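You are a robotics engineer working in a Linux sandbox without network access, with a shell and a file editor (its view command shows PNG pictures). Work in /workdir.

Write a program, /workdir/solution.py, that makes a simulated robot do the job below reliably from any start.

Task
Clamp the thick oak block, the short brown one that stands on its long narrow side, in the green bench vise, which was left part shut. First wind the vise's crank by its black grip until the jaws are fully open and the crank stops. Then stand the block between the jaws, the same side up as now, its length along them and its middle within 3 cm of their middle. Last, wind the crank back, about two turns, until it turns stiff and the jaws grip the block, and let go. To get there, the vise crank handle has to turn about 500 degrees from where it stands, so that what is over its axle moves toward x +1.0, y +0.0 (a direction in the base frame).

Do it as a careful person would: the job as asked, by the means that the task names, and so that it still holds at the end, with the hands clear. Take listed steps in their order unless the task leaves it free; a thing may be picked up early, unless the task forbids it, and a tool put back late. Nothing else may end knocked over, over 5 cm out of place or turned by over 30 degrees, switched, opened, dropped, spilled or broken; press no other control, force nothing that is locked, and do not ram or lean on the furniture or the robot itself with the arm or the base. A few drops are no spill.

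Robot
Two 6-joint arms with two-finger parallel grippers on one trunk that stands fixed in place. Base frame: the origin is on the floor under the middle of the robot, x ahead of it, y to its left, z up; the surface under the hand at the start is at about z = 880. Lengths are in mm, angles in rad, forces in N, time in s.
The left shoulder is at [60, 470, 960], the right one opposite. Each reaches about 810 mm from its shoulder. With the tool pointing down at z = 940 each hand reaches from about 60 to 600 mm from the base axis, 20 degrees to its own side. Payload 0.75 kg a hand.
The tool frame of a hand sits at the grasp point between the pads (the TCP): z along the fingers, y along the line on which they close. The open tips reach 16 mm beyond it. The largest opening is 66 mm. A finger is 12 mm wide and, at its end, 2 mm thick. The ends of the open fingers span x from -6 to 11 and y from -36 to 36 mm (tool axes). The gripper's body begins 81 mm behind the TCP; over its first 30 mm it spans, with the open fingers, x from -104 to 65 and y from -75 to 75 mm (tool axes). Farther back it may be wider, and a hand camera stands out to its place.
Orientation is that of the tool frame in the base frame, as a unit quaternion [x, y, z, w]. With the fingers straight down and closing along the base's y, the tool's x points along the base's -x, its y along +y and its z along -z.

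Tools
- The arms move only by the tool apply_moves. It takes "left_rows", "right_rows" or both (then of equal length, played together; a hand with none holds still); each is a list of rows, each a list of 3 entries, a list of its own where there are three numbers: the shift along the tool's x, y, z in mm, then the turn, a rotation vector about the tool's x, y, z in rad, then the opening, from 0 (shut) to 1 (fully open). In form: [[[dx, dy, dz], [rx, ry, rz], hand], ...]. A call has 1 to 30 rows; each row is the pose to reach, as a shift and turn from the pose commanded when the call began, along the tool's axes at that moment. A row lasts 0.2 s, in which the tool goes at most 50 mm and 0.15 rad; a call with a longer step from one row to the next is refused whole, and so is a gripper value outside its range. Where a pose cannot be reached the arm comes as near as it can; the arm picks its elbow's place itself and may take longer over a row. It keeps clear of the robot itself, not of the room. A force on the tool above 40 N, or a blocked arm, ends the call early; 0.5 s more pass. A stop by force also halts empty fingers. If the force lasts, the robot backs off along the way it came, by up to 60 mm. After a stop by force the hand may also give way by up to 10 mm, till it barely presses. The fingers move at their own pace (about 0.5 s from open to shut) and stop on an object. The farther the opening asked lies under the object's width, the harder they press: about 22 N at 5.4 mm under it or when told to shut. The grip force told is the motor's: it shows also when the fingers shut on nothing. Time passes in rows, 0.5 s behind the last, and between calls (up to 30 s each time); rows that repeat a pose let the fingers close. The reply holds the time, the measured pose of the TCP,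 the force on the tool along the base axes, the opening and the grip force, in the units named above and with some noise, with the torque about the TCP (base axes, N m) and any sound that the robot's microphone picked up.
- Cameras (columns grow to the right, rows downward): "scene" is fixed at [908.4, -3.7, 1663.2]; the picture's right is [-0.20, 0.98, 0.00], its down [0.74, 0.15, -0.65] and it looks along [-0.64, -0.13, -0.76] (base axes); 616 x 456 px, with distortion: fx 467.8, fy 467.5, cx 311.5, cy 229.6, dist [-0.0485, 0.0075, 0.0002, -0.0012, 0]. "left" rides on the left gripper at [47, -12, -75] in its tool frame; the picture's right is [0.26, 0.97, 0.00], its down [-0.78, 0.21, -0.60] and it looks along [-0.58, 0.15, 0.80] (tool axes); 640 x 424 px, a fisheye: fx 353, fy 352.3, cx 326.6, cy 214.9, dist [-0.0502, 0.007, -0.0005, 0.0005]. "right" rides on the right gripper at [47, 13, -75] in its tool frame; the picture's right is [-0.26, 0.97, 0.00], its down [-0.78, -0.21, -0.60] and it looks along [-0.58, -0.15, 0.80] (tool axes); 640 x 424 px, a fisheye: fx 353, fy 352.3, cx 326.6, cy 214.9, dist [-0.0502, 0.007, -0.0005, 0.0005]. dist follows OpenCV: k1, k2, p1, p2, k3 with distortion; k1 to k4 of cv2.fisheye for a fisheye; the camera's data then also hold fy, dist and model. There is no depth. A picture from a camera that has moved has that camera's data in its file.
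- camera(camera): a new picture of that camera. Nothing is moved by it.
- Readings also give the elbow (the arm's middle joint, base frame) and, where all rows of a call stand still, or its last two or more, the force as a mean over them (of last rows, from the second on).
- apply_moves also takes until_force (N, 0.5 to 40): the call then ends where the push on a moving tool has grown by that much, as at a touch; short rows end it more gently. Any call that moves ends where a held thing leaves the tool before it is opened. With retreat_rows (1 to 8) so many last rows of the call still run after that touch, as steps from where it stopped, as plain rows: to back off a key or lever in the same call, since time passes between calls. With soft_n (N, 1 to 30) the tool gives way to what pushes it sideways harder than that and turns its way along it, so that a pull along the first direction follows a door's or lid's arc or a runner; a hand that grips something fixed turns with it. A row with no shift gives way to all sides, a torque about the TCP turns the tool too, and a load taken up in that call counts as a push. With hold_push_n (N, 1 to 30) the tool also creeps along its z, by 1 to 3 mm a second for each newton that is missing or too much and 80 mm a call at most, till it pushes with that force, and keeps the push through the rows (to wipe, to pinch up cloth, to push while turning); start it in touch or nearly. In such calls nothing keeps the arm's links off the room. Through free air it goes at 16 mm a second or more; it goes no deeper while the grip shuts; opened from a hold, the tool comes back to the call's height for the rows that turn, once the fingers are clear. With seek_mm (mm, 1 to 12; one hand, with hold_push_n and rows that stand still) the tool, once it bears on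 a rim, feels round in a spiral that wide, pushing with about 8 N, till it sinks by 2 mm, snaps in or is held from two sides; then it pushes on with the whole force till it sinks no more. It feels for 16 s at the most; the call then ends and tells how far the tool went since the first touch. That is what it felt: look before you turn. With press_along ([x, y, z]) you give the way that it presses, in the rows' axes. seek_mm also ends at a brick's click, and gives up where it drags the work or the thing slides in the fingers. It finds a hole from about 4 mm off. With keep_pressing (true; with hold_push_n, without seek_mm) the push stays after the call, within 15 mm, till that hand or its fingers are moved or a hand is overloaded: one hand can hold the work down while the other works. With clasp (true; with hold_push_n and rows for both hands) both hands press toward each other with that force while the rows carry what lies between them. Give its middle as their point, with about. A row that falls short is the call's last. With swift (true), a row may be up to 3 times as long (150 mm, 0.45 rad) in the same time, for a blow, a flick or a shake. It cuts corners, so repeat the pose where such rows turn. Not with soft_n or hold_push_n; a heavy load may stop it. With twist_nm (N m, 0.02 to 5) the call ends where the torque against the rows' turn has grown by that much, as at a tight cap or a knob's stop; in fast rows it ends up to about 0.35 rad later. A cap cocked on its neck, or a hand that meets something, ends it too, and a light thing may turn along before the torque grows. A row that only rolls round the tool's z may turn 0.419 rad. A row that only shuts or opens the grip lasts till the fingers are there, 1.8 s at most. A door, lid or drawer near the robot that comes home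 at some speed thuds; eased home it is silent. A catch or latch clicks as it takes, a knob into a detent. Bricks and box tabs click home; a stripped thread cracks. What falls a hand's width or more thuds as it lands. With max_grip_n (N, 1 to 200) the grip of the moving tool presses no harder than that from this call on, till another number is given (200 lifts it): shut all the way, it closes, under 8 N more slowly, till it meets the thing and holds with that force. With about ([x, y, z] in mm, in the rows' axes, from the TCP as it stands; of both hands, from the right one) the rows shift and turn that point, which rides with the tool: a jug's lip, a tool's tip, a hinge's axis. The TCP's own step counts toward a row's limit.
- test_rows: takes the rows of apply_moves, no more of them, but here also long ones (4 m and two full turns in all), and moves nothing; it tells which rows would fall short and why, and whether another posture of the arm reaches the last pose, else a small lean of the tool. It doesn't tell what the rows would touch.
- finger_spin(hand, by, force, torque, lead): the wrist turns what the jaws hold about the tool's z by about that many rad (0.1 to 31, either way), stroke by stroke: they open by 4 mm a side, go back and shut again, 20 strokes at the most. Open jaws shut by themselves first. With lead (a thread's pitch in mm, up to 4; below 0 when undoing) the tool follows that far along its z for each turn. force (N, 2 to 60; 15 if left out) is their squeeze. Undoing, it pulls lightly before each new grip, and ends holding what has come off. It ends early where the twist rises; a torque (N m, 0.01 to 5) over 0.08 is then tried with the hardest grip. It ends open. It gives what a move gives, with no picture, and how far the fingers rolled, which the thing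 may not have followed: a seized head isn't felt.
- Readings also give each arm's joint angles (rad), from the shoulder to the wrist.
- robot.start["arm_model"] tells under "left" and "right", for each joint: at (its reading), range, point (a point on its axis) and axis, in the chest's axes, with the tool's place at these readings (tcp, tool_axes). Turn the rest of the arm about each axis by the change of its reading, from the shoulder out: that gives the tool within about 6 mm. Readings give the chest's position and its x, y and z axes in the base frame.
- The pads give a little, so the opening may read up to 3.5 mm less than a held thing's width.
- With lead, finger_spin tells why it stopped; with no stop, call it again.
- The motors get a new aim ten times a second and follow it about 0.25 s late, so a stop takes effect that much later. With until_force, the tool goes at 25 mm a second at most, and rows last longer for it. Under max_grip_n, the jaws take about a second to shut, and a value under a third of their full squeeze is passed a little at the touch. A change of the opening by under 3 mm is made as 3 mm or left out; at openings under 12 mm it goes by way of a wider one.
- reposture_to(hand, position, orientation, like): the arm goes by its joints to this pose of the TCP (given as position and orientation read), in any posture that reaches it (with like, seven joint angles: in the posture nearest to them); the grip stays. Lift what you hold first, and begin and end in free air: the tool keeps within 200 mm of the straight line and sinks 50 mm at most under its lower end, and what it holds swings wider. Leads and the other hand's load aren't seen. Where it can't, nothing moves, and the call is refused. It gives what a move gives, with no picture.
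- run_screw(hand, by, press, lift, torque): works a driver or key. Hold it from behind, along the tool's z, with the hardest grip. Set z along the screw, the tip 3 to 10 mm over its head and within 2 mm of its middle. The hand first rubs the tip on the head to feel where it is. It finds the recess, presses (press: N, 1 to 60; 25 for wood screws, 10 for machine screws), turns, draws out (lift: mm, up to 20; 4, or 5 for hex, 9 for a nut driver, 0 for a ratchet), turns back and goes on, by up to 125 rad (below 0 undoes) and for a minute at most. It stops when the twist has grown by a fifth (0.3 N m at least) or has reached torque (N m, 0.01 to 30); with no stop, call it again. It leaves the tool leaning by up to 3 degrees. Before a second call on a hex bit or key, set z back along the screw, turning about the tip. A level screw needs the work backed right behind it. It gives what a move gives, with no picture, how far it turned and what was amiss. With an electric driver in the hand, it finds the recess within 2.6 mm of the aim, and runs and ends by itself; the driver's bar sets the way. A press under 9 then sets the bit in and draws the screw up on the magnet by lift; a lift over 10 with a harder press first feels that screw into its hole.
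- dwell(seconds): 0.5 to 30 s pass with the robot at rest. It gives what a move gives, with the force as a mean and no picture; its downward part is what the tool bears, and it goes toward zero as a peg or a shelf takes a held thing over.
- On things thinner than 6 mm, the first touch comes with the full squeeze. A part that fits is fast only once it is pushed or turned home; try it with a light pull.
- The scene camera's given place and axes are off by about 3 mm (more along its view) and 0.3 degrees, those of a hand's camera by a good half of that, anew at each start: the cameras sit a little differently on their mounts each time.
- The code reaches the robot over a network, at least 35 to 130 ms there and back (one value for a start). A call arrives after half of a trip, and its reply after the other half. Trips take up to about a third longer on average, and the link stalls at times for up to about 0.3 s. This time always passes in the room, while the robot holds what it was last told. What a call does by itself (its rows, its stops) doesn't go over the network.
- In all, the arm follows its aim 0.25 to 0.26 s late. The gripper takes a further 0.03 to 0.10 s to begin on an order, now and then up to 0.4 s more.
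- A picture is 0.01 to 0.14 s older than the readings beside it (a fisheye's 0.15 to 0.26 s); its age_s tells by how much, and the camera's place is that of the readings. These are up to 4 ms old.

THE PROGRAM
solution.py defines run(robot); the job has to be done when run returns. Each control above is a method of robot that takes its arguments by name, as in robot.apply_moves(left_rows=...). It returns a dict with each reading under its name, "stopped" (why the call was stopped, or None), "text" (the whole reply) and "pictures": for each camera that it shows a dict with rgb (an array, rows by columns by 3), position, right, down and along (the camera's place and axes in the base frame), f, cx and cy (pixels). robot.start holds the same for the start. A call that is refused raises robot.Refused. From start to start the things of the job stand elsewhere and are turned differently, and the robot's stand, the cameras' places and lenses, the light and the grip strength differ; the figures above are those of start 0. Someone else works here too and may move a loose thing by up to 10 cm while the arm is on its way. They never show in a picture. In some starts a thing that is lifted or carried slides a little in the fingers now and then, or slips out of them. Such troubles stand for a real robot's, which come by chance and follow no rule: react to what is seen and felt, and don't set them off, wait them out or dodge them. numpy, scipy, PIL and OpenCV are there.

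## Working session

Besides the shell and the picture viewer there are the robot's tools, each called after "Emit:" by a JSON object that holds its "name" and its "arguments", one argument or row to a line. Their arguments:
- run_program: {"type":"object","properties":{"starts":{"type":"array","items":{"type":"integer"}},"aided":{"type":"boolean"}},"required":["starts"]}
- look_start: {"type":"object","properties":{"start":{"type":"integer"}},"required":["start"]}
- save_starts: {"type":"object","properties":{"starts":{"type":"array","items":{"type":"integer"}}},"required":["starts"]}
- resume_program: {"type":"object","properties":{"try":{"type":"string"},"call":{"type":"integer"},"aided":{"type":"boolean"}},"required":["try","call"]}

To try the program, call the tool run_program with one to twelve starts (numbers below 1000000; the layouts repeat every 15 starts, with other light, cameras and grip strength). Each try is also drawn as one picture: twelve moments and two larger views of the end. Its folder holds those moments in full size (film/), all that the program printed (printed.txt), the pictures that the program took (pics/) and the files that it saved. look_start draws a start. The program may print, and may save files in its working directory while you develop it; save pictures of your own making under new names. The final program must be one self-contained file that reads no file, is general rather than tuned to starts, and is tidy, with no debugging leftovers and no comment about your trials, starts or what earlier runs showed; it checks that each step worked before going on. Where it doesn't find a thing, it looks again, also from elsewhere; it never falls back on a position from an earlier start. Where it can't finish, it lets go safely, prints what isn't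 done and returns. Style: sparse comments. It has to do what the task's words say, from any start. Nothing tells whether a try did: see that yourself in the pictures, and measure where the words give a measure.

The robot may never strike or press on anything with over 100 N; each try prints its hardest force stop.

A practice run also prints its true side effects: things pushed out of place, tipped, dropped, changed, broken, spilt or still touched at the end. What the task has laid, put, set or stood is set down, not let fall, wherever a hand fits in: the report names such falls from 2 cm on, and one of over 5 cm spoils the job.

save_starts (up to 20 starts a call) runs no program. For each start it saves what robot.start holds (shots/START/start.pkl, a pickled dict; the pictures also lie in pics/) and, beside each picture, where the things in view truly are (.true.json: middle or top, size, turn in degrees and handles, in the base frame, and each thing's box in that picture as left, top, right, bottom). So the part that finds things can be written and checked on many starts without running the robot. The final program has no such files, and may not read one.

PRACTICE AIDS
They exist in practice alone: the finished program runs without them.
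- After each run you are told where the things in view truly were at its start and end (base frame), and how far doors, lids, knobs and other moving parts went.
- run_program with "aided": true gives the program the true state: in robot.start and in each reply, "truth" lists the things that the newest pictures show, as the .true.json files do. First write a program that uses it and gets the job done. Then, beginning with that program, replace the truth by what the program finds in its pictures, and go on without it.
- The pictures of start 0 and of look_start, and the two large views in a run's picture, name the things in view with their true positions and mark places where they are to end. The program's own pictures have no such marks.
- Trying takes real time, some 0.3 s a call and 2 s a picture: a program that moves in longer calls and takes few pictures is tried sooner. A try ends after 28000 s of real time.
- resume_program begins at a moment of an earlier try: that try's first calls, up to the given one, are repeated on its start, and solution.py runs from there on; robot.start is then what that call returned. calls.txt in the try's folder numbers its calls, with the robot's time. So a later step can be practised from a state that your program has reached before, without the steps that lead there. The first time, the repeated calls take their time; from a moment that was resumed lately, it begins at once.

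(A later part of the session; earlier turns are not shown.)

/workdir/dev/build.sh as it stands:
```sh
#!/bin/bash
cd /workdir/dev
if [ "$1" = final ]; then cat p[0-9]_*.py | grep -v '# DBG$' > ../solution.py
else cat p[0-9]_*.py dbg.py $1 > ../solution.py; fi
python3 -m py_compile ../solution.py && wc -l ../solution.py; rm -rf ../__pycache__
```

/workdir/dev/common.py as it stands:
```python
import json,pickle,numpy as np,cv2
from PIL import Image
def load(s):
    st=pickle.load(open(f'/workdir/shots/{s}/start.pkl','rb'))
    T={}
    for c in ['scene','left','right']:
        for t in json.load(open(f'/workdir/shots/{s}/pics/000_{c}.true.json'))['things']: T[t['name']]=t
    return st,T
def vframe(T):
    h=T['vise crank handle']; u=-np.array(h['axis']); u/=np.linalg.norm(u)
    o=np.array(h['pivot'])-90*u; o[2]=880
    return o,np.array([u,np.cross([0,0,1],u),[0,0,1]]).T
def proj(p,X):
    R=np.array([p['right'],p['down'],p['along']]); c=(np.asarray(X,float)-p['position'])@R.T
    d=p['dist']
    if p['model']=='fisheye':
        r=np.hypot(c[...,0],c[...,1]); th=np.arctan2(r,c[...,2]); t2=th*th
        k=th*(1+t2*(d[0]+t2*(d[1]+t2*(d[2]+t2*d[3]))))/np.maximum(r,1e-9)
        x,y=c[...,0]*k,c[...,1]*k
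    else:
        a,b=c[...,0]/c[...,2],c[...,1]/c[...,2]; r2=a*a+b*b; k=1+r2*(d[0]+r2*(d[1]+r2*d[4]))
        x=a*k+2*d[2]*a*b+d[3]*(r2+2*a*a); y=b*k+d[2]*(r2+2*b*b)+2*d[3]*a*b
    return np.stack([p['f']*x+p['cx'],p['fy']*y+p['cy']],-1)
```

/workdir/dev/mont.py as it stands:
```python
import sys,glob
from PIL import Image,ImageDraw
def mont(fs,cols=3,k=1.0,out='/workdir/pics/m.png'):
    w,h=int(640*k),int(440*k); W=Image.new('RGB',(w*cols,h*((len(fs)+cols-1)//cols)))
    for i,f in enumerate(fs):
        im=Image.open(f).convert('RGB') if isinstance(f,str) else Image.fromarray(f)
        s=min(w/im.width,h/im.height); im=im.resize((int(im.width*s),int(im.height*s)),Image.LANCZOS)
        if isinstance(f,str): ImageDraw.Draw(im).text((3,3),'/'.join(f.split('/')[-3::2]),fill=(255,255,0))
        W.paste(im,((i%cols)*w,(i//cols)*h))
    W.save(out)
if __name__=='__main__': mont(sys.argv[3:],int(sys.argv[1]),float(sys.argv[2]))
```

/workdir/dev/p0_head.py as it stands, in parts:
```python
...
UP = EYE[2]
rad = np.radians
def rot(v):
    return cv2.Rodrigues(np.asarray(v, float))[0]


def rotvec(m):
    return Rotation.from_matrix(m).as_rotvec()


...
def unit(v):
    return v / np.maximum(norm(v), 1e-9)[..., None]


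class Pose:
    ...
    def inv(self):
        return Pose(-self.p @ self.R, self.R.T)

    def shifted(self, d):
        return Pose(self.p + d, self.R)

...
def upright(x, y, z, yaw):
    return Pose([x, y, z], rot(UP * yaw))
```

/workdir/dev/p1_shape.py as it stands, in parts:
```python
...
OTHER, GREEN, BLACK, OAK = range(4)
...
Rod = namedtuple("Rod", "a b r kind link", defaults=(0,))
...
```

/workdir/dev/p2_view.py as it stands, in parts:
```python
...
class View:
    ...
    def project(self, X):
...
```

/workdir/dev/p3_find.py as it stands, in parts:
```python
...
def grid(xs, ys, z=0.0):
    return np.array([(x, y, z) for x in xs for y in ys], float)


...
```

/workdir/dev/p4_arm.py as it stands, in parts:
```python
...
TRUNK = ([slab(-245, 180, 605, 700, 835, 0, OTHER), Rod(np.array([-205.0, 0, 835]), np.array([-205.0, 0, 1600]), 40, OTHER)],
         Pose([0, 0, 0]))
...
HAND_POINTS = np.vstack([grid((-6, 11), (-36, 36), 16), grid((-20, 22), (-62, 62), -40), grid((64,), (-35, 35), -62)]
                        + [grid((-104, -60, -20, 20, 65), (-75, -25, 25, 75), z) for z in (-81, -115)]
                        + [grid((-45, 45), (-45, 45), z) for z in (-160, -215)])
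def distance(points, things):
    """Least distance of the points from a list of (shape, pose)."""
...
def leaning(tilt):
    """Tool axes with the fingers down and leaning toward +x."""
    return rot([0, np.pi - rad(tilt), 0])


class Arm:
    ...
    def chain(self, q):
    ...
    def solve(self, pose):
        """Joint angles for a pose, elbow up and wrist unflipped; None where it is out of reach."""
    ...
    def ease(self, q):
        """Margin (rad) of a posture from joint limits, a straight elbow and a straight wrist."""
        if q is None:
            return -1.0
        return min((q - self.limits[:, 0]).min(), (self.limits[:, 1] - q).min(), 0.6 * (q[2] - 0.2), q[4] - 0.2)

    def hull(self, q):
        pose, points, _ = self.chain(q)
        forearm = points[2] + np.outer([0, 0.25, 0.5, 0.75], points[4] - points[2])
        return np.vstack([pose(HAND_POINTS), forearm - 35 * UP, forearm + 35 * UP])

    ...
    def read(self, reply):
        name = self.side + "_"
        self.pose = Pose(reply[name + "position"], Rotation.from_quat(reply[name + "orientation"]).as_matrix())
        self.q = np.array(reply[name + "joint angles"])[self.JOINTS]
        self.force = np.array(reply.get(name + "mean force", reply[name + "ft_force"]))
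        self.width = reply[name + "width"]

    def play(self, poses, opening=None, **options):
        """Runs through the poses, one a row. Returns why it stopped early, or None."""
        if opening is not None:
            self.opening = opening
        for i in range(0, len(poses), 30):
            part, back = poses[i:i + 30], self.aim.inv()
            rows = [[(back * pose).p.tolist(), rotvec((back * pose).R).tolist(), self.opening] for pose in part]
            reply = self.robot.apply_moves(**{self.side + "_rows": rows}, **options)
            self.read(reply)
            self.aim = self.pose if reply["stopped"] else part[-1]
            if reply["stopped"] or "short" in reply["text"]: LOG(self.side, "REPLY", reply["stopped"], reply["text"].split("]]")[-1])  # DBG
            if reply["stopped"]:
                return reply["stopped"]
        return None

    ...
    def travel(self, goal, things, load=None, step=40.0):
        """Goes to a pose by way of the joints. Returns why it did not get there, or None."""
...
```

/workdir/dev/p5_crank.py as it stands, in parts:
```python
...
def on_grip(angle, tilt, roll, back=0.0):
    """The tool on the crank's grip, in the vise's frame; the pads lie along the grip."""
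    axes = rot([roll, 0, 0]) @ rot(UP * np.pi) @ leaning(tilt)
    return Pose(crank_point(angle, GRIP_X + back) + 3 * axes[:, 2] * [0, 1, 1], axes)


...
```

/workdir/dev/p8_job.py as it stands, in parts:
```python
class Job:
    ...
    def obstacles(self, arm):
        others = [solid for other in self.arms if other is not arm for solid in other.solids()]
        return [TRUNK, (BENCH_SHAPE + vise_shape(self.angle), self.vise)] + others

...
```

```bash
cd /workdir/runs/004_start1; tail -n 30 calls.txt | cut -c1-220; ls; cat ../004_start0/printed.txt | head -30
```

```text
37 64.4 s apply_moves
38 64.5 s camera
39 66.5 s apply_moves
40 67.5 s apply_moves
41 69.3 s apply_moves
42 71.5 s apply_moves
43 73.8 s apply_moves
44 75.4 s apply_moves
45 76.2 s apply_moves
46 78.2 s apply_moves
47 81.2 s apply_moves
48 81.2 s camera
49 83.1 s apply_moves
50 84.2 s apply_moves
51 86.0 s apply_moves
52 87.8 s apply_moves
53 88.6 s apply_moves
54 90.4 s apply_moves
55 92.2 s apply_moves
56 92.3 s camera
57 94.2 s apply_moves
58 95.2 s apply_moves
59 97.0 s apply_moves
60 99.0 s apply_moves
61 99.8 s apply_moves
62 101.4 s apply_moves
63 103.3 s apply_moves
64 106.3 s apply_moves
65 107.2 s apply_moves
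66 108.0 s apply_moves
calls.txt
film
film.png
k001_left.pkl
k002_left.pkl
k003_left.pkl
k004_left.pkl
k005_left.pkl
k006_left.pkl
k007_left.pkl
k008_left.pkl
o001_left.jpg
o002_left.jpg
o003_left.jpg
o004_left.jpg
o005_left.jpg
o006_left.jpg
o007_left.jpg
o008_left.jpg
pics
printed.txt
solution.py
None
  sight 1 m 0.39 n 223 grip 0.31 ang 500.9 (was 500.0) true 500.0 err [3.9 9.3 1.4] [-0.2  0.6  1.9]
  sight 2 m 0.36 n 240 grip 0.34 ang 501.5 (was 500.9) true 500.0 err [ 3.4 10.1  2.3] [-0.2  1.1  1.9]
  sight 3 m 0.31 n 261 grip 0.38 ang 502.2 (was 501.5) true 500.0 err [ 2.3 10.8  2.3] [-0.1  1.6  1.7]
  take 502.19 60 -5.0 off [-0.4 -0.  -1.2]
    sent 472 done 475.6 lead 3.4 push 4 [ 0.9 -5.3 -4.3] 17.5 [ 1.6 -0.2 -4.6]
    sent 442 done 441.9 lead -0.3 push 2 [-9.7  1.4 -0.3] 17.5 [-1.1 -0.3  0.6]
    sent 412 done 413.0 lead 0.8 push 5 [-10.7   0.9   1.5] 17.5 [-2.2 -0.8  0.2]
    sent 382 done 384.0 lead 1.8 push 6 [-8.5  6.   2.7] 17.5 [-3.4 -1.1  1.4]
    sent 367 done 370.8 lead 3.6 push 14 [-15.9  11.6   4. ] 17.3 [-5.7 -1.6  2.3]
  sight 4 m 0.50 n 171 grip 0.58 ang 369.8 (was 370.8) true 369.6 err [4.9 8.9 2.9] [0.2 0.2 0.9]
  take 369.79 80 -10.84 off [-0.8 -0.  -0.4]
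    sent 340 done 344.6 lead 4.8 push 14 [-14.7   9.7   1.7] 19.6 [-5.9 -0.9  3.4]
    sent 310 done 316.3 lead 6.5 push 13 [-13.3   6.    4.9] 19.6 [-4.9 -1.4  8. ]
    sent 280 done 287.1 lead 7.3 push 10 [-13.9   6.    6.2] 19.6 [-0.3 -1.6 10.5]
    sent 250 done 257.7 lead 7.9 push 7 [ 7.7 -5.   5.4] 19.6 [ 5.4 -1.5 10. ]
  sight 5 m 0.43 n 192 grip 0.67 ang 258.5 (was 257.7) true 257.9 err [4.3 6.1 3. ] [-0.2  0.7 -0.7]
  take 258.49 70 -17.71 off [ 0.6 -1.  -0. ]
    sent 228 done 232.6 lead 4.1 push -3 [-9.5  6.6  3.8] 19.3 [ 3.9 -0.4  4.2]
    sent 198 done 202.7 lead 4.2 push 9 [ 9.2 -8.7  0.5] 19.3 [ 5.7 -0.9  1.8]
    sent 168 done 170.3 lead 1.8 push 5 [ 5.1 -5.7 -0.3] 19.1 [ 2.4 -1.3 -1.2]
    sent 138 done 144.3 lead 5.8 push 11 [ 13.  -13.6  -1.1] 18.5 [ 6.2 -1.5 -5.4]
    sent 126 done 132.7 lead 6.9 push 13 [ 15.1 -15.7  -3.6] 18.5 [ 6.1 -1.7 -7.6]
  sight 6 m 0.32 n 266 grip 0.48 ang 133.5 (was 132.7) true 131.3 err [2.8 9.4 3.9] [-0.3  1.5  1.8]
  take 133.49 60 2.28 off [-1.4 -0.4 -0.5]
    sent 103 done 104.7 lead 1.2 push 2 [-3.2 -2.2 -3. ] 17.5 [ 0.5 -0.2 -1.7]
    sent 73 done 72.7 lead -0.8 push 3 [-8.1 -1.6  0. ] 17.5 [ 0.4 -0.1  1.1]
    sent 43 done 44.6 lead 1.1 push 8 [-12.4   3.7   0.6] 17.5 [-1.2 -1.1 -1. ]
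    sent 13 done 16.9 lead 3.4 push 14 [-16.   10.5   2.3] 17.3 [-5.  -1.5 -0.6]
  sight 7 m 0.43 n 244 grip 0.28 ang 15.2 (was 16.9) true 15.3 err [1.8 9.2 0.9] [-0.4  0.4  0.3]
```

View /workdir/runs/004_start1/film.png

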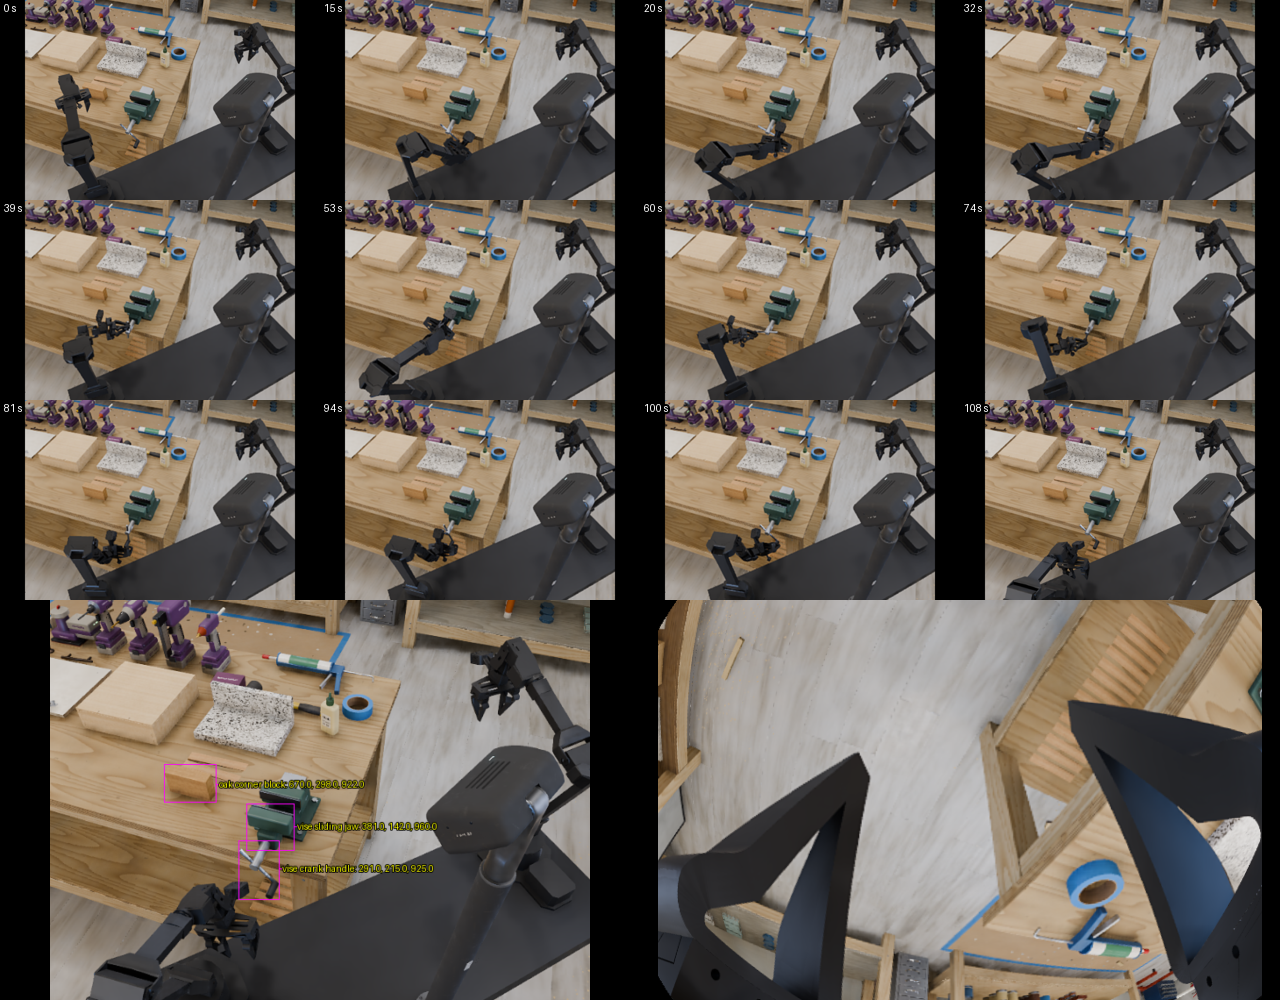

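```bash
cd /workdir/dev; sed -i 's|reply\["text"\].split("\]\]")\[-1\])  # DBG|[l for l in reply["text"].split("\\n") if "short" in l or "stop" in l])  # DBG|' p4_arm.py; grep -n DBG p4_arm.py
cat >> dbg.py <<'EOF'
def RESUME(robot,start):
    s=pickle.load(open('/workdir/shots/%d/start.pkl'%start,'rb'))
    if 'arm_model' in robot.start and 'pictures' in robot.start and len(robot.start['pictures'])==3 and robot.start['clock']<0.5: return Job(robot)
    now=robot.apply_moves(left_rows=[[[0,0,0],[0,0,0],1.0]]) if 'left_position' not in robot.start else robot.start
    keep=robot.start
    robot.start=s
    job=Job(robot)
    for a in job.arms: a.read(now); a.aim=a.pose; a.opening=1.0 if a.width>60 else 0.0
    return job
EOF
cat > x1.py <<'EOF'
def run(robot):
    job=Job(robot); L,R=job.arms
    job.vise=upright(370,-203,880,np.pi/2)
    look=lambda p,t:(lambda z:Pose(p,(lambda Rc: Rc@R.mount.R.T)(np.column_stack([unit(np.cross(z,UP)),np.cross(z,unit(np.cross(z,UP))),z]))))(unit(np.array(t,float)-p))
    P=np.array([380.,150,1150])
    best=None
    for spin in np.arange(0,360,15):
        cam=look(np.array([380.,-150,1230]),P+[0,0,80]); 
        z=unit(P+[0,0,80]-cam.p); cam=Pose(cam.p,rot(z*rad(spin))@cam.R); cam=Pose(cam.p-cam.R@R.mount.p,cam.R)
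        e=R.ease(R.solve(cam))
        if best is None or e>best[0]: best=e,cam
    print(best[0], R.travel(best[1],job.obstacles(R)))
    for yaw,tilt in ((0,0),(-90,0),(-45,0),(45,0),(90,0),(0,60)):
        print(L.travel(Pose(P,rot(UP*rad(yaw))@leaning(tilt)),[TRUNK])); L.play([L.aim]*2)
        R.read(robot.apply_moves(right_rows=[[[0,0,0],[0,0,0],1.0]]))
        for c in ('right','scene'): job.look(c)
    rows=[[[0,0,0],[0,0,0],1.0]]
    g=L.aim.inv()*Pose([170,380,900],rot(UP*rad(-45))@leaning(50))
    r=robot.test_rows(left_rows=[[g.p.tolist(),rotvec(g.R).tolist(),1.0]])
    print(r.keys(), r['text'])
    g=L.aim.inv()*Pose([400,300,1000],leaning(0))
    r=robot.test_rows(left_rows=[[g.p.tolist(),rotvec(g.R).tolist(),1.0]])
    print(r.keys(), r['text'])
EOF
./build.sh x1.py
```

```text
124:            if reply["stopped"] or "short" in reply["text"]: LOG(self.side, "REPLY", reply["stopped"], [l for l in reply["text"].split("\n") if "short" in l or "stop" in l])  # DBG
992 ../solution.py
```

Emit:
{"name": "run_program", "arguments": {
  "starts": [0],
  "aided": true
}}

```text
start 0: the program ran to its end; ended at 36 s after 33 calls; force stops 0; side effects: none; picture: runs/005_start0/film.png
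truly, at the start (base frame, mm): vise crank handle middle [358.0, -59.0, 925.0], turned to 500.0 degrees (shut 0.0, open 2880.0); oak corner block middle [605.0, -222.0, 922.0], turned 0.0 degrees; vise jaws top [370.0, -203.0, 960.0], turned 180.0 degrees; vise sliding jaw middle [370.0, -175.0, 960.0], slid to 8.3 (shut 0.0, open 48.0)
truly, at the end (base frame, mm): vise crank handle middle [358.0, -59.0, 925.0], turned to 500.0 degrees (shut 0.0, open 2880.0); oak corner block middle [605.0, -222.0, 922.0], turned 0.0 degrees; vise jaws top [370.0, -203.0, 960.0], turned 180.0 degrees; vise sliding jaw middle [370.0, -175.0, 960.0], slid to 8.3 (shut 0.0, open 48.0)
truly, parts that move: vise crank handle turns from 0 (shut) to 2880 (open) degrees: 500 at the start, 500 to 500 on the way, 500 at the end; vise sliding jaw slides from 0 (shut) to 48 (open) mm: 8.3 at the start, 8.3 to 8.3 on the way, 8.3 at the end
0.7396477930857426 None
None
None
None
None
None
None
dict_keys(['stopped', 'text', 'left hand would fall short', 'truth', 'pictures']) left hand would fall short: row 1 (row 1: the arm would meet the robot's body; short by 39.0 mm and 0.087 rad; no clear posture reaches the last pose from here; it does with the tool turned by [0.367, 0.367, 0.0] rad about the base axes)
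dict_keys(['stopped', 'text', 'every row is in reach', 'truth', 'pictures']) every row is in reach
```

```bash
cd /workdir/dev; cat > t9.py <<'EOF'
from dv import *
ims=[]
for f in sorted(glob.glob('/workdir/runs/005_start0/k*_right.pkl')):
    k=pickle.load(open(f,'rb')); v=View(k['reply']['pictures']['right'],'right'); P=Pose(*k['arms']['left'][:2])
    im=np.clip(255*(v.rgb/255.)**0.6,0,255).astype(np.uint8)
    for p in v.project(P(HAND_POINTS)): cv2.circle(im,tuple(p.round().astype(int)),2,(255,0,0),-1)
    ims.append(im)
mont(ims,2,1.0)
EOF
python3 t9.py
```

```text
(no output)
```

View /workdir/pics/m.png

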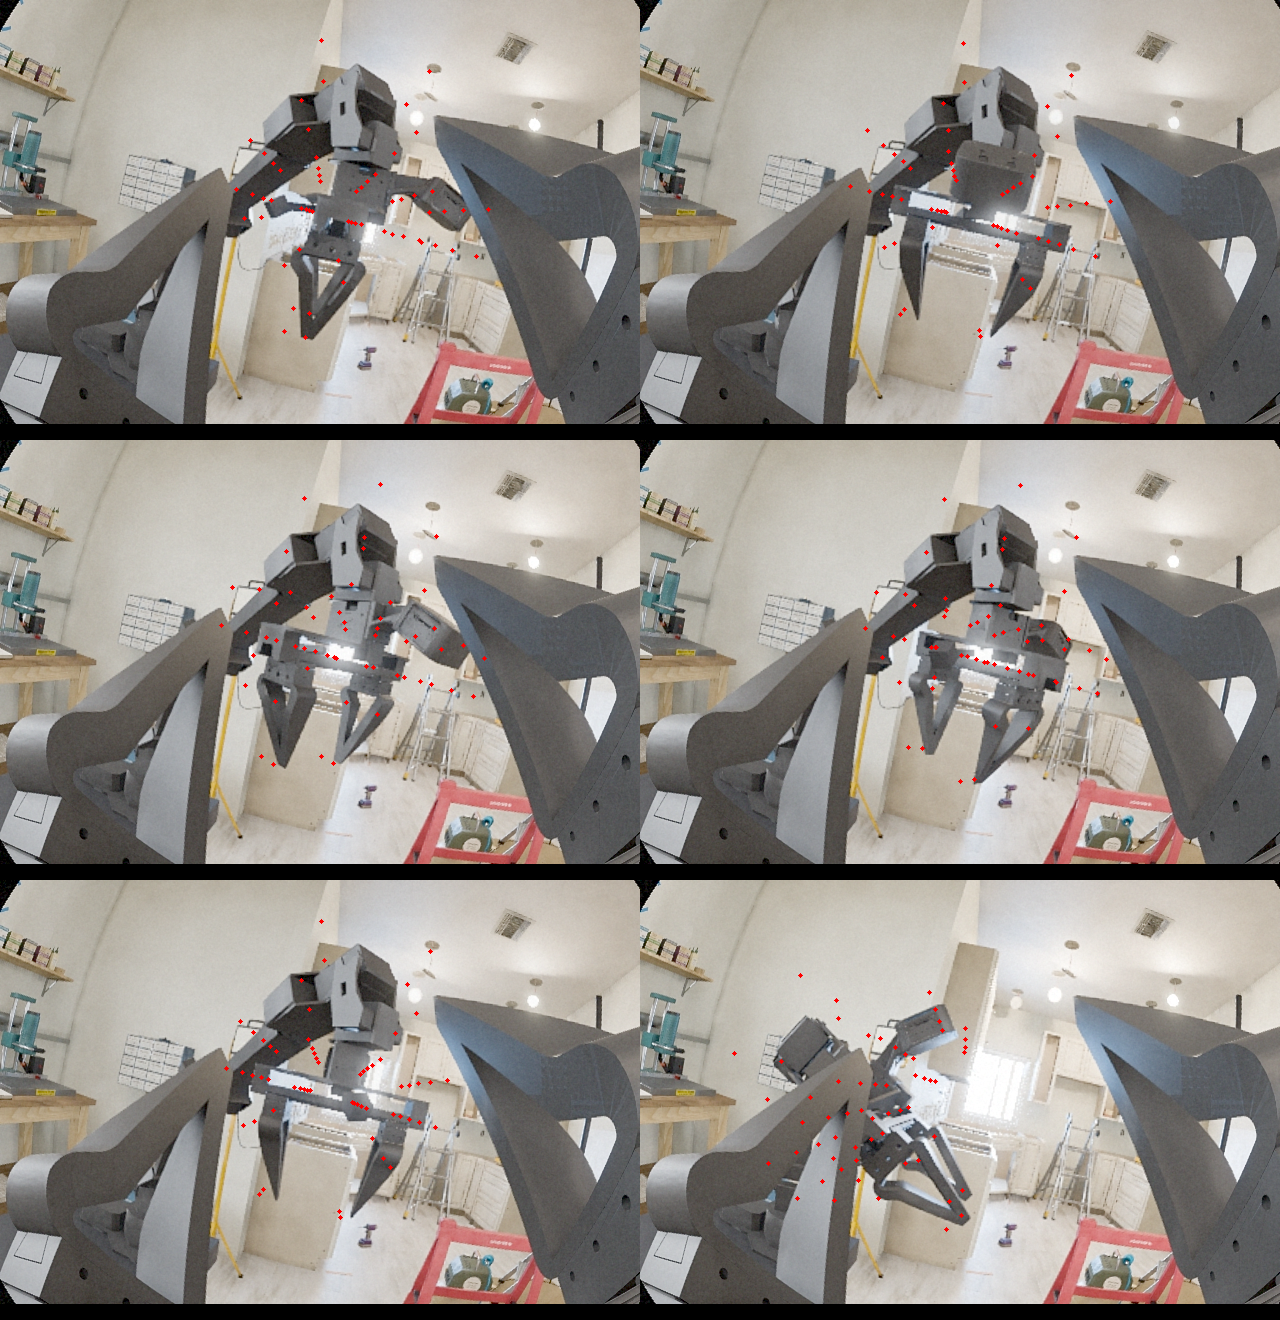

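```bash
cd /workdir/dev; cat > x2.py <<'EOF'
def run(robot):
    job=Job(robot); L,R=job.arms
    job.vise=upright(405,118,880,rad(135))
    R.travel(Pose(R.shoulder + [240, 0, 220], leaning(0)), [TRUNK])
    print(L.travel(job.vise*on_grip(0,50,0,30).shifted([0,0,20]),job.obstacles(L)))
    rng=np.random.default_rng(1); out=[]
    while len(out)<500:
        a,t,r,b=rad(rng.uniform(75,260)),rng.uniform(25,75),rad(rng.uniform(-120,120)),rng.choice([0,0,22,50,90])
        P=job.vise*on_grip(a,t,r,b); q=L.solve(P)
        if L.ease(q)<0.03 or distance(L.hull(q),[TRUNK])<-40: continue
        g=L.aim.inv()*P
        try: txt=robot.test_rows(left_rows=[[g.p.tolist(),rotvec(g.R).tolist(),1.0]])['text']
        except robot.Refused as e: txt='REF '+str(e)
        out.append((a,t,r,b,q,txt))
    pickle.dump(out,open('tests.pkl','wb'))
EOF
./build.sh x2.py
```

```text
984 ../solution.py
```

Emit:
{"name": "run_program", "arguments": {
  "starts": [1],
  "aided": true
}}

```text
start 1: the program ran to its end; ended at 51 s after 502 calls; force stops 0; side effects: none; picture: runs/006_start1/film.png
truly, at the start (base frame, mm): vise crank handle middle [295.0, 211.0, 925.0], turned to 500.0 degrees (shut 0.0, open 2880.0); oak corner block middle [670.0, 298.0, 922.0], turned 45.0 degrees; vise jaws top [405.0, 118.0, 960.0], turned -135.0 degrees; vise sliding jaw middle [385.0, 138.0, 960.0], slid to 8.3 (shut 0.0, open 48.0)
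truly, at the end (base frame, mm): vise crank handle middle [295.0, 211.0, 925.0], turned to 500.0 degrees (shut 0.0, open 2880.0); oak corner block middle [670.0, 298.0, 922.0], turned 45.0 degrees; vise jaws top [405.0, 118.0, 960.0], turned -135.0 degrees; vise sliding jaw middle [385.0, 138.0, 960.0], slid to 8.3 (shut 0.0, open 48.0)
truly, parts that move: vise crank handle turns from 0 (shut) to 2880 (open) degrees: 500 at the start, 500 to 500 on the way, 500 at the end; vise sliding jaw slides from 0 (shut) to 48 (open) mm: 8.3 at the start, 8.3 to 8.3 on the way, 8.3 at the end
None
```

```bash
cd /workdir/dev; cat > t10.py <<'EOF'
from dv import *
import re,collections
class Rb: pass
rb=Rb(); rb.start=pickle.load(open('/workdir/shots/1/start.pkl','rb')); L=Arm(rb,'left')
out=pickle.load(open('/workdir/runs/006_start1/tests.pkl','rb'))
print(collections.Counter(re.sub(r'[-\d.]+','#',o[5]) for o in out).most_common())
HP=np.vstack([grid((-6, 11), (-36, 36), 16), grid((-25, 22), (-55, 55), -40)]+[grid((-28,28),(-75,0,75),z) for z in (-65,-100)]+[grid((65,),(-35,35),z) for z in (-62,-95)]+[grid((-104,),(-30,30),z) for z in (-85,-120)]+[grid((-60,),(-30,30),-135)]+[grid((-33,33),(-33,33),z) for z in (-160,-215)])
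rows=[]
for a,t,r,b,q,txt in out:
    pose,pts,_=L.chain(q); H=pose(HP)
    d1=distance(H,[TRUNK]); d2=distance(H,[([Rod(L.shoulder*[1,1,0]+[0,0,830],L.shoulder*[1,1,0]+[0,0,950],0,OTHER)],Pose([0,0,0]))]); d3=distance(H,[([Rod(L.shoulder,pts[2],0,OTHER)],Pose([0,0,0]))])
    rows.append((d1,d2,d3,'every' in txt,'no clear' in txt,L.ease(q)))
rows=np.array(rows)
import matplotlib; matplotlib.use('Agg'); import matplotlib.pyplot as P
f,ax=P.subplots(1,2,figsize=(13,6))
c=['g' if r[3] else 'r' if r[4] else 'orange' for r in rows]
ax[0].scatter(rows[:,0],rows[:,1],c=c,s=12); ax[0].set_xlabel('trunk'); ax[0].set_ylabel('base'); ax[0].grid()
m=rows[:,0]>15
ax[1].scatter(rows[m,2],rows[m,1],c=np.array(c)[m],s=12); ax[1].set_xlabel('upper arm'); ax[1].grid()
f.savefig('/workdir/pics/m.png')
print(L.shoulder,L.points,L.limits)
EOF
python3 t10.py
```

```text
[('every row is in reach', 394), ("left hand would fall short: row # (row #: the arm would meet the robot's body; short by # mm and # rad; no clear posture reaches the last pose from here; it does with the tool turned by [#, #, #] rad about the base axes)", 79), ("left hand would fall short: row # (row #: the arm can't take that pose from this posture; short by # mm and # rad; another posture of the arm reaches the last pose)", 14), ("left hand would fall short: row # (row #: the arm would meet the robot's body; short by # mm and # rad; another posture of the arm reaches the last pose)", 7), ("left hand would fall short: row # (row #: the arm would meet the robot's body; short by # mm and # rad; no clear posture reaches the last pose from here)", 3), ("left hand would fall short: row # (row #: the arm can't take that pose from this posture; short by # mm and # rad; no clear posture reaches the last pose from here; it does with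 the tool turned by [#, #, #] rad about the base axes)", 2), ('left hand would fall short: row # (row #: joint # at its end (# is at the shoulder); short by # mm and # rad; another posture of the arm reaches the last pose)', 1)]Traceback (most recent call last):
  File "/workdir/dev/t10.py", line 14, in <module>
    import matplotlib; matplotlib.use('Agg'); import matplotlib.pyplot as P
    ^^^^^^^^^^^^^^^^^
ModuleNotFoundError: No module named 'matplotlib'
```

View /workdir/pics/m.png

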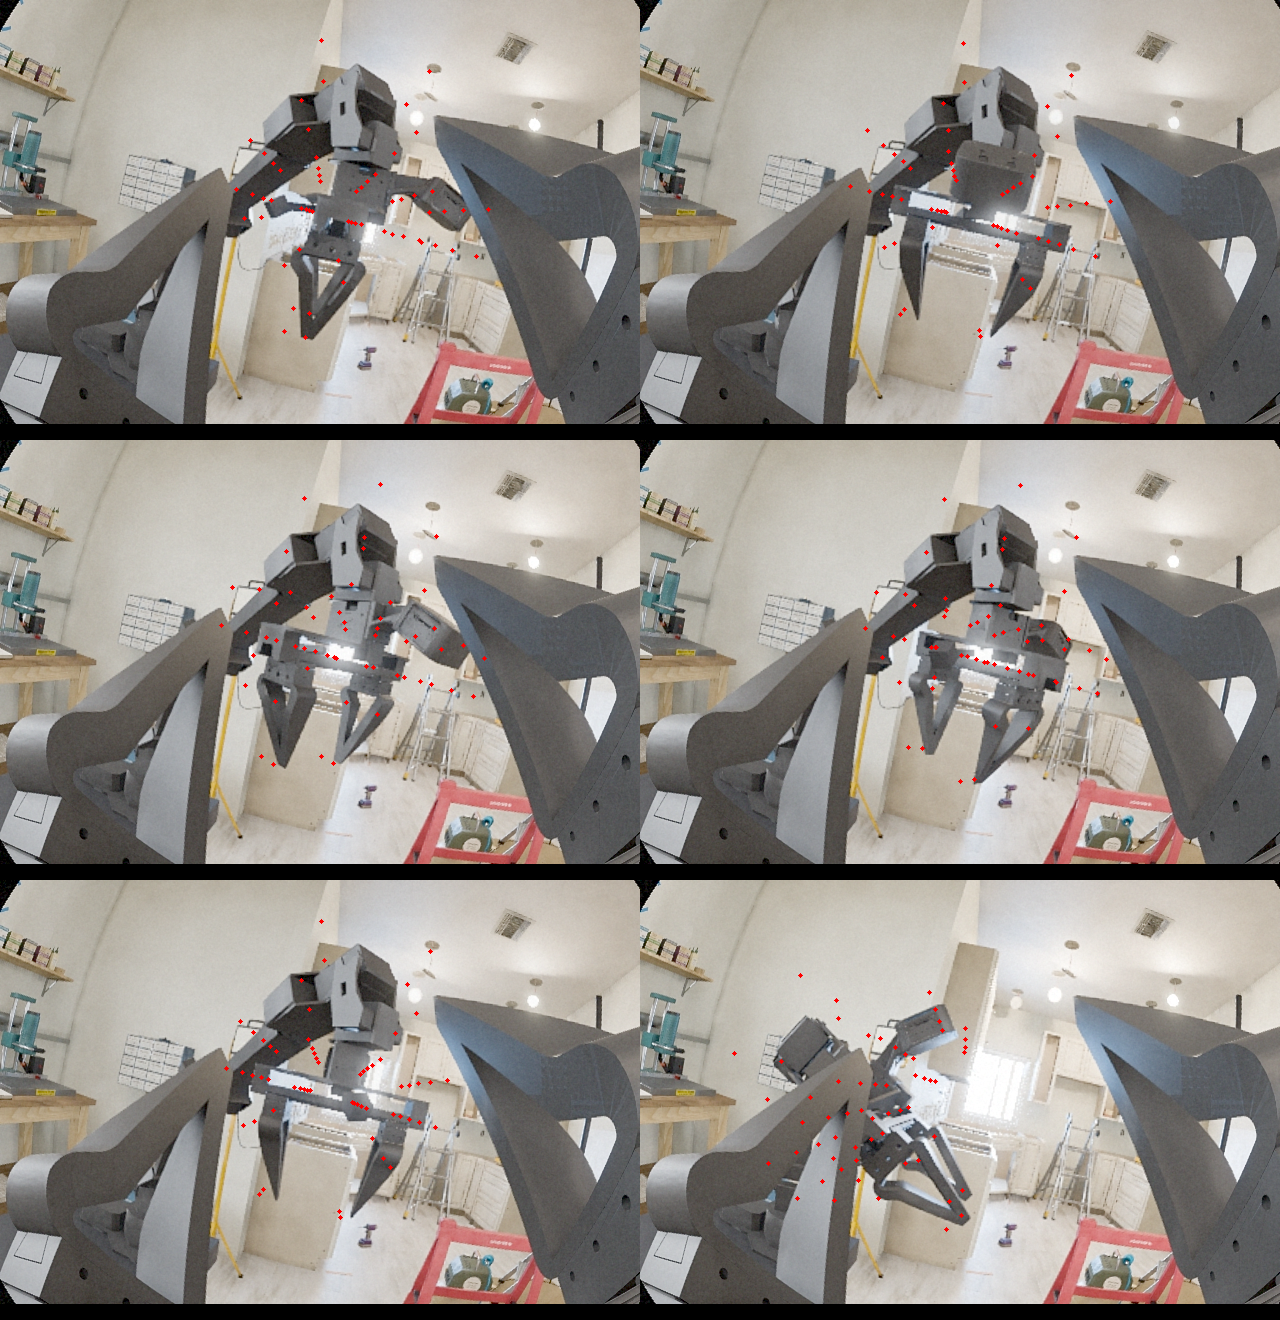

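```bash
cd /workdir/dev; sed -i '/^import matplotlib/,$d' t10.py; cat >> t10.py <<'EOF'
for lo in range(-40,60,5):
    m=(rows[:,0]>=lo)&(rows[:,0]<lo+5); print(lo,m.sum(),'ok',int(rows[m,3].sum()),'noclear',int(rows[m,4].sum()))
np.set_printoptions(precision=2)
for o,r in zip(out,rows):
    if r[0]>20 and not r[3]: print(np.round([np.degrees(o[0]),o[1],np.degrees(o[2]),o[3]]),r[:3].round(),r[4:],o[4],o[5][40:100])
m=(rows[:,3]>0); print(np.sort(rows[m,1])[:20],np.sort(rows[m,2])[:20])
print(L.shoulder,L.points,L.limits)
EOF
python3 t10.py
```

```text
[('every row is in reach', 394), ("left hand would fall short: row # (row #: the arm would meet the robot's body; short by # mm and # rad; no clear posture reaches the last pose from here; it does with the tool turned by [#, #, #] rad about the base axes)", 79), ("left hand would fall short: row # (row #: the arm can't take that pose from this posture; short by # mm and # rad; another posture of the arm reaches the last pose)", 14), ("left hand would fall short: row # (row #: the arm would meet the robot's body; short by # mm and # rad; another posture of the arm reaches the last pose)", 7), ("left hand would fall short: row # (row #: the arm would meet the robot's body; short by # mm and # rad; no clear posture reaches the last pose from here)", 3), ("left hand would fall short: row # (row #: the arm can't take that pose from this posture; short by # mm and # rad; no clear posture reaches the last pose from here; it does with the tool turned by [#, #, #] rad about the base axes)", 2), ('left hand would fall short: row # (row #: joint # at its end (# is at the shoulder); short by # mm and # rad; another posture of the arm reaches the last pose)', 1)]
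-40 3 ok 0 noclear 3
-35 8 ok 0 noclear 8
-30 9 ok 0 noclear 9
-25 14 ok 0 noclear 13
-20 15 ok 1 noclear 14
-15 18 ok 4 noclear 13
-10 25 ok 11 noclear 12
-5 31 ok 21 noclear 8
0 22 ok 19 noclear 2
5 29 ok 25 noclear 0
10 33 ok 30 noclear 2
15 28 ok 27 noclear 0
20 23 ok 22 noclear 0
25 20 ok 19 noclear 0
30 20 ok 19 noclear 0
35 26 ok 25 noclear 0
40 18 ok 17 noclear 0
45 19 ok 18 noclear 0
50 25 ok 25 noclear 0
55 26 ok 25 noclear 0
[228.  58. -22.  22.] [39. 90. 90.] [0.   0.05] [ 0.66 -0.13  2.93 -3.    0.71  2.64] : the arm can't take that pose from this posture; short by 7
[103.  63.  19.  90.] [46. 40. 35.] [0.   0.04] [ 1.69 -0.6   3.07 -1.97  0.72  2.83] : the arm would meet the robot's body; short by 20.0 mm and 
[86. 70. 28.  0.] [ 58. 104. 102.] [0.   0.23] [ 1.2  -0.24  2.87 -2.79  0.78 -2.8 ] : the arm can't take that pose from this posture; short by 6
[113.  55.  18.   0.] [ 45. 122. 117.] [0.   0.06] [ 1.07 -0.24  2.79 -3.    0.41 -2.85] : the arm can't take that pose from this posture; short by 6
[97. 53. 26. 22.] [ 65. 112. 104.] [0.   0.06] [ 1.04 -0.43  2.83  2.93  0.26 -2.43] : the arm can't take that pose from this posture; short by 4
[106.  74.  18.  50.] [28. 61. 62.] [0.   0.08] [ 1.55 -0.08  3.03 -2.42  1.15 -2.95] : joint 6 at its end (1 is at the shoulder); short by 20.0 m
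[174.  48.  11.   0.] [ 23. 135. 127.] [0.   0.25] [ 0.72 -0.07  2.79  2.73  0.45 -2.68] : the arm can't take that pose from this posture; short by 7
[215.  61. -20.   0.] [ 32. 109. 112.] [0.   0.06] [ 0.73  0.04  2.88 -2.99  0.88  2.71] : the arm can't take that pose from this posture; short by 9
[245.  50. -19.  22.] [ 69. 114. 108.] [0.   0.07] [ 0.59 -0.34  2.83 -2.94  0.27  2.57] : the arm can't take that pose from this posture; short by 4
[50.48 52.85 53.   56.55 58.62 59.61 59.75 61.03 62.89 62.94 63.41 68.33 68.96 69.61 70.14 72.18 72.98 74.79 75.16 75.56] [49.37 49.52 50.89 51.16 51.58 54.11 54.64 55.58 60.07 60.43 60.47 60.71 62.45 62.92 63.13 63.32 64.37 64.83 66.76 67.47]
[ 60.1 470.  960.1] [[  60.1   470.    912.1 ]
 [  60.1   470.    960.1 ]
 [ 119.61  469.96 1260.16]
 [ 119.72  470.04 1460.22]
 [ 119.66  469.97 1560.19]
 [ 119.68  470.   1664.99]] [[-3.05  3.05]
 [-1.82  1.22]
 [ 0.03  3.11]
 [-3.05  3.05]
 [-1.83  2.2 ]
 [-3.05  3.05]]
```

```bash
cd /workdir/dev; python3 mont.py 3 0.7 ../runs/004_start0/o00{1,3,4,5,7,8}_left.jpg ../runs/004_start1/o00{1,5,7}_left.jpg
```

```text
(no output)
```

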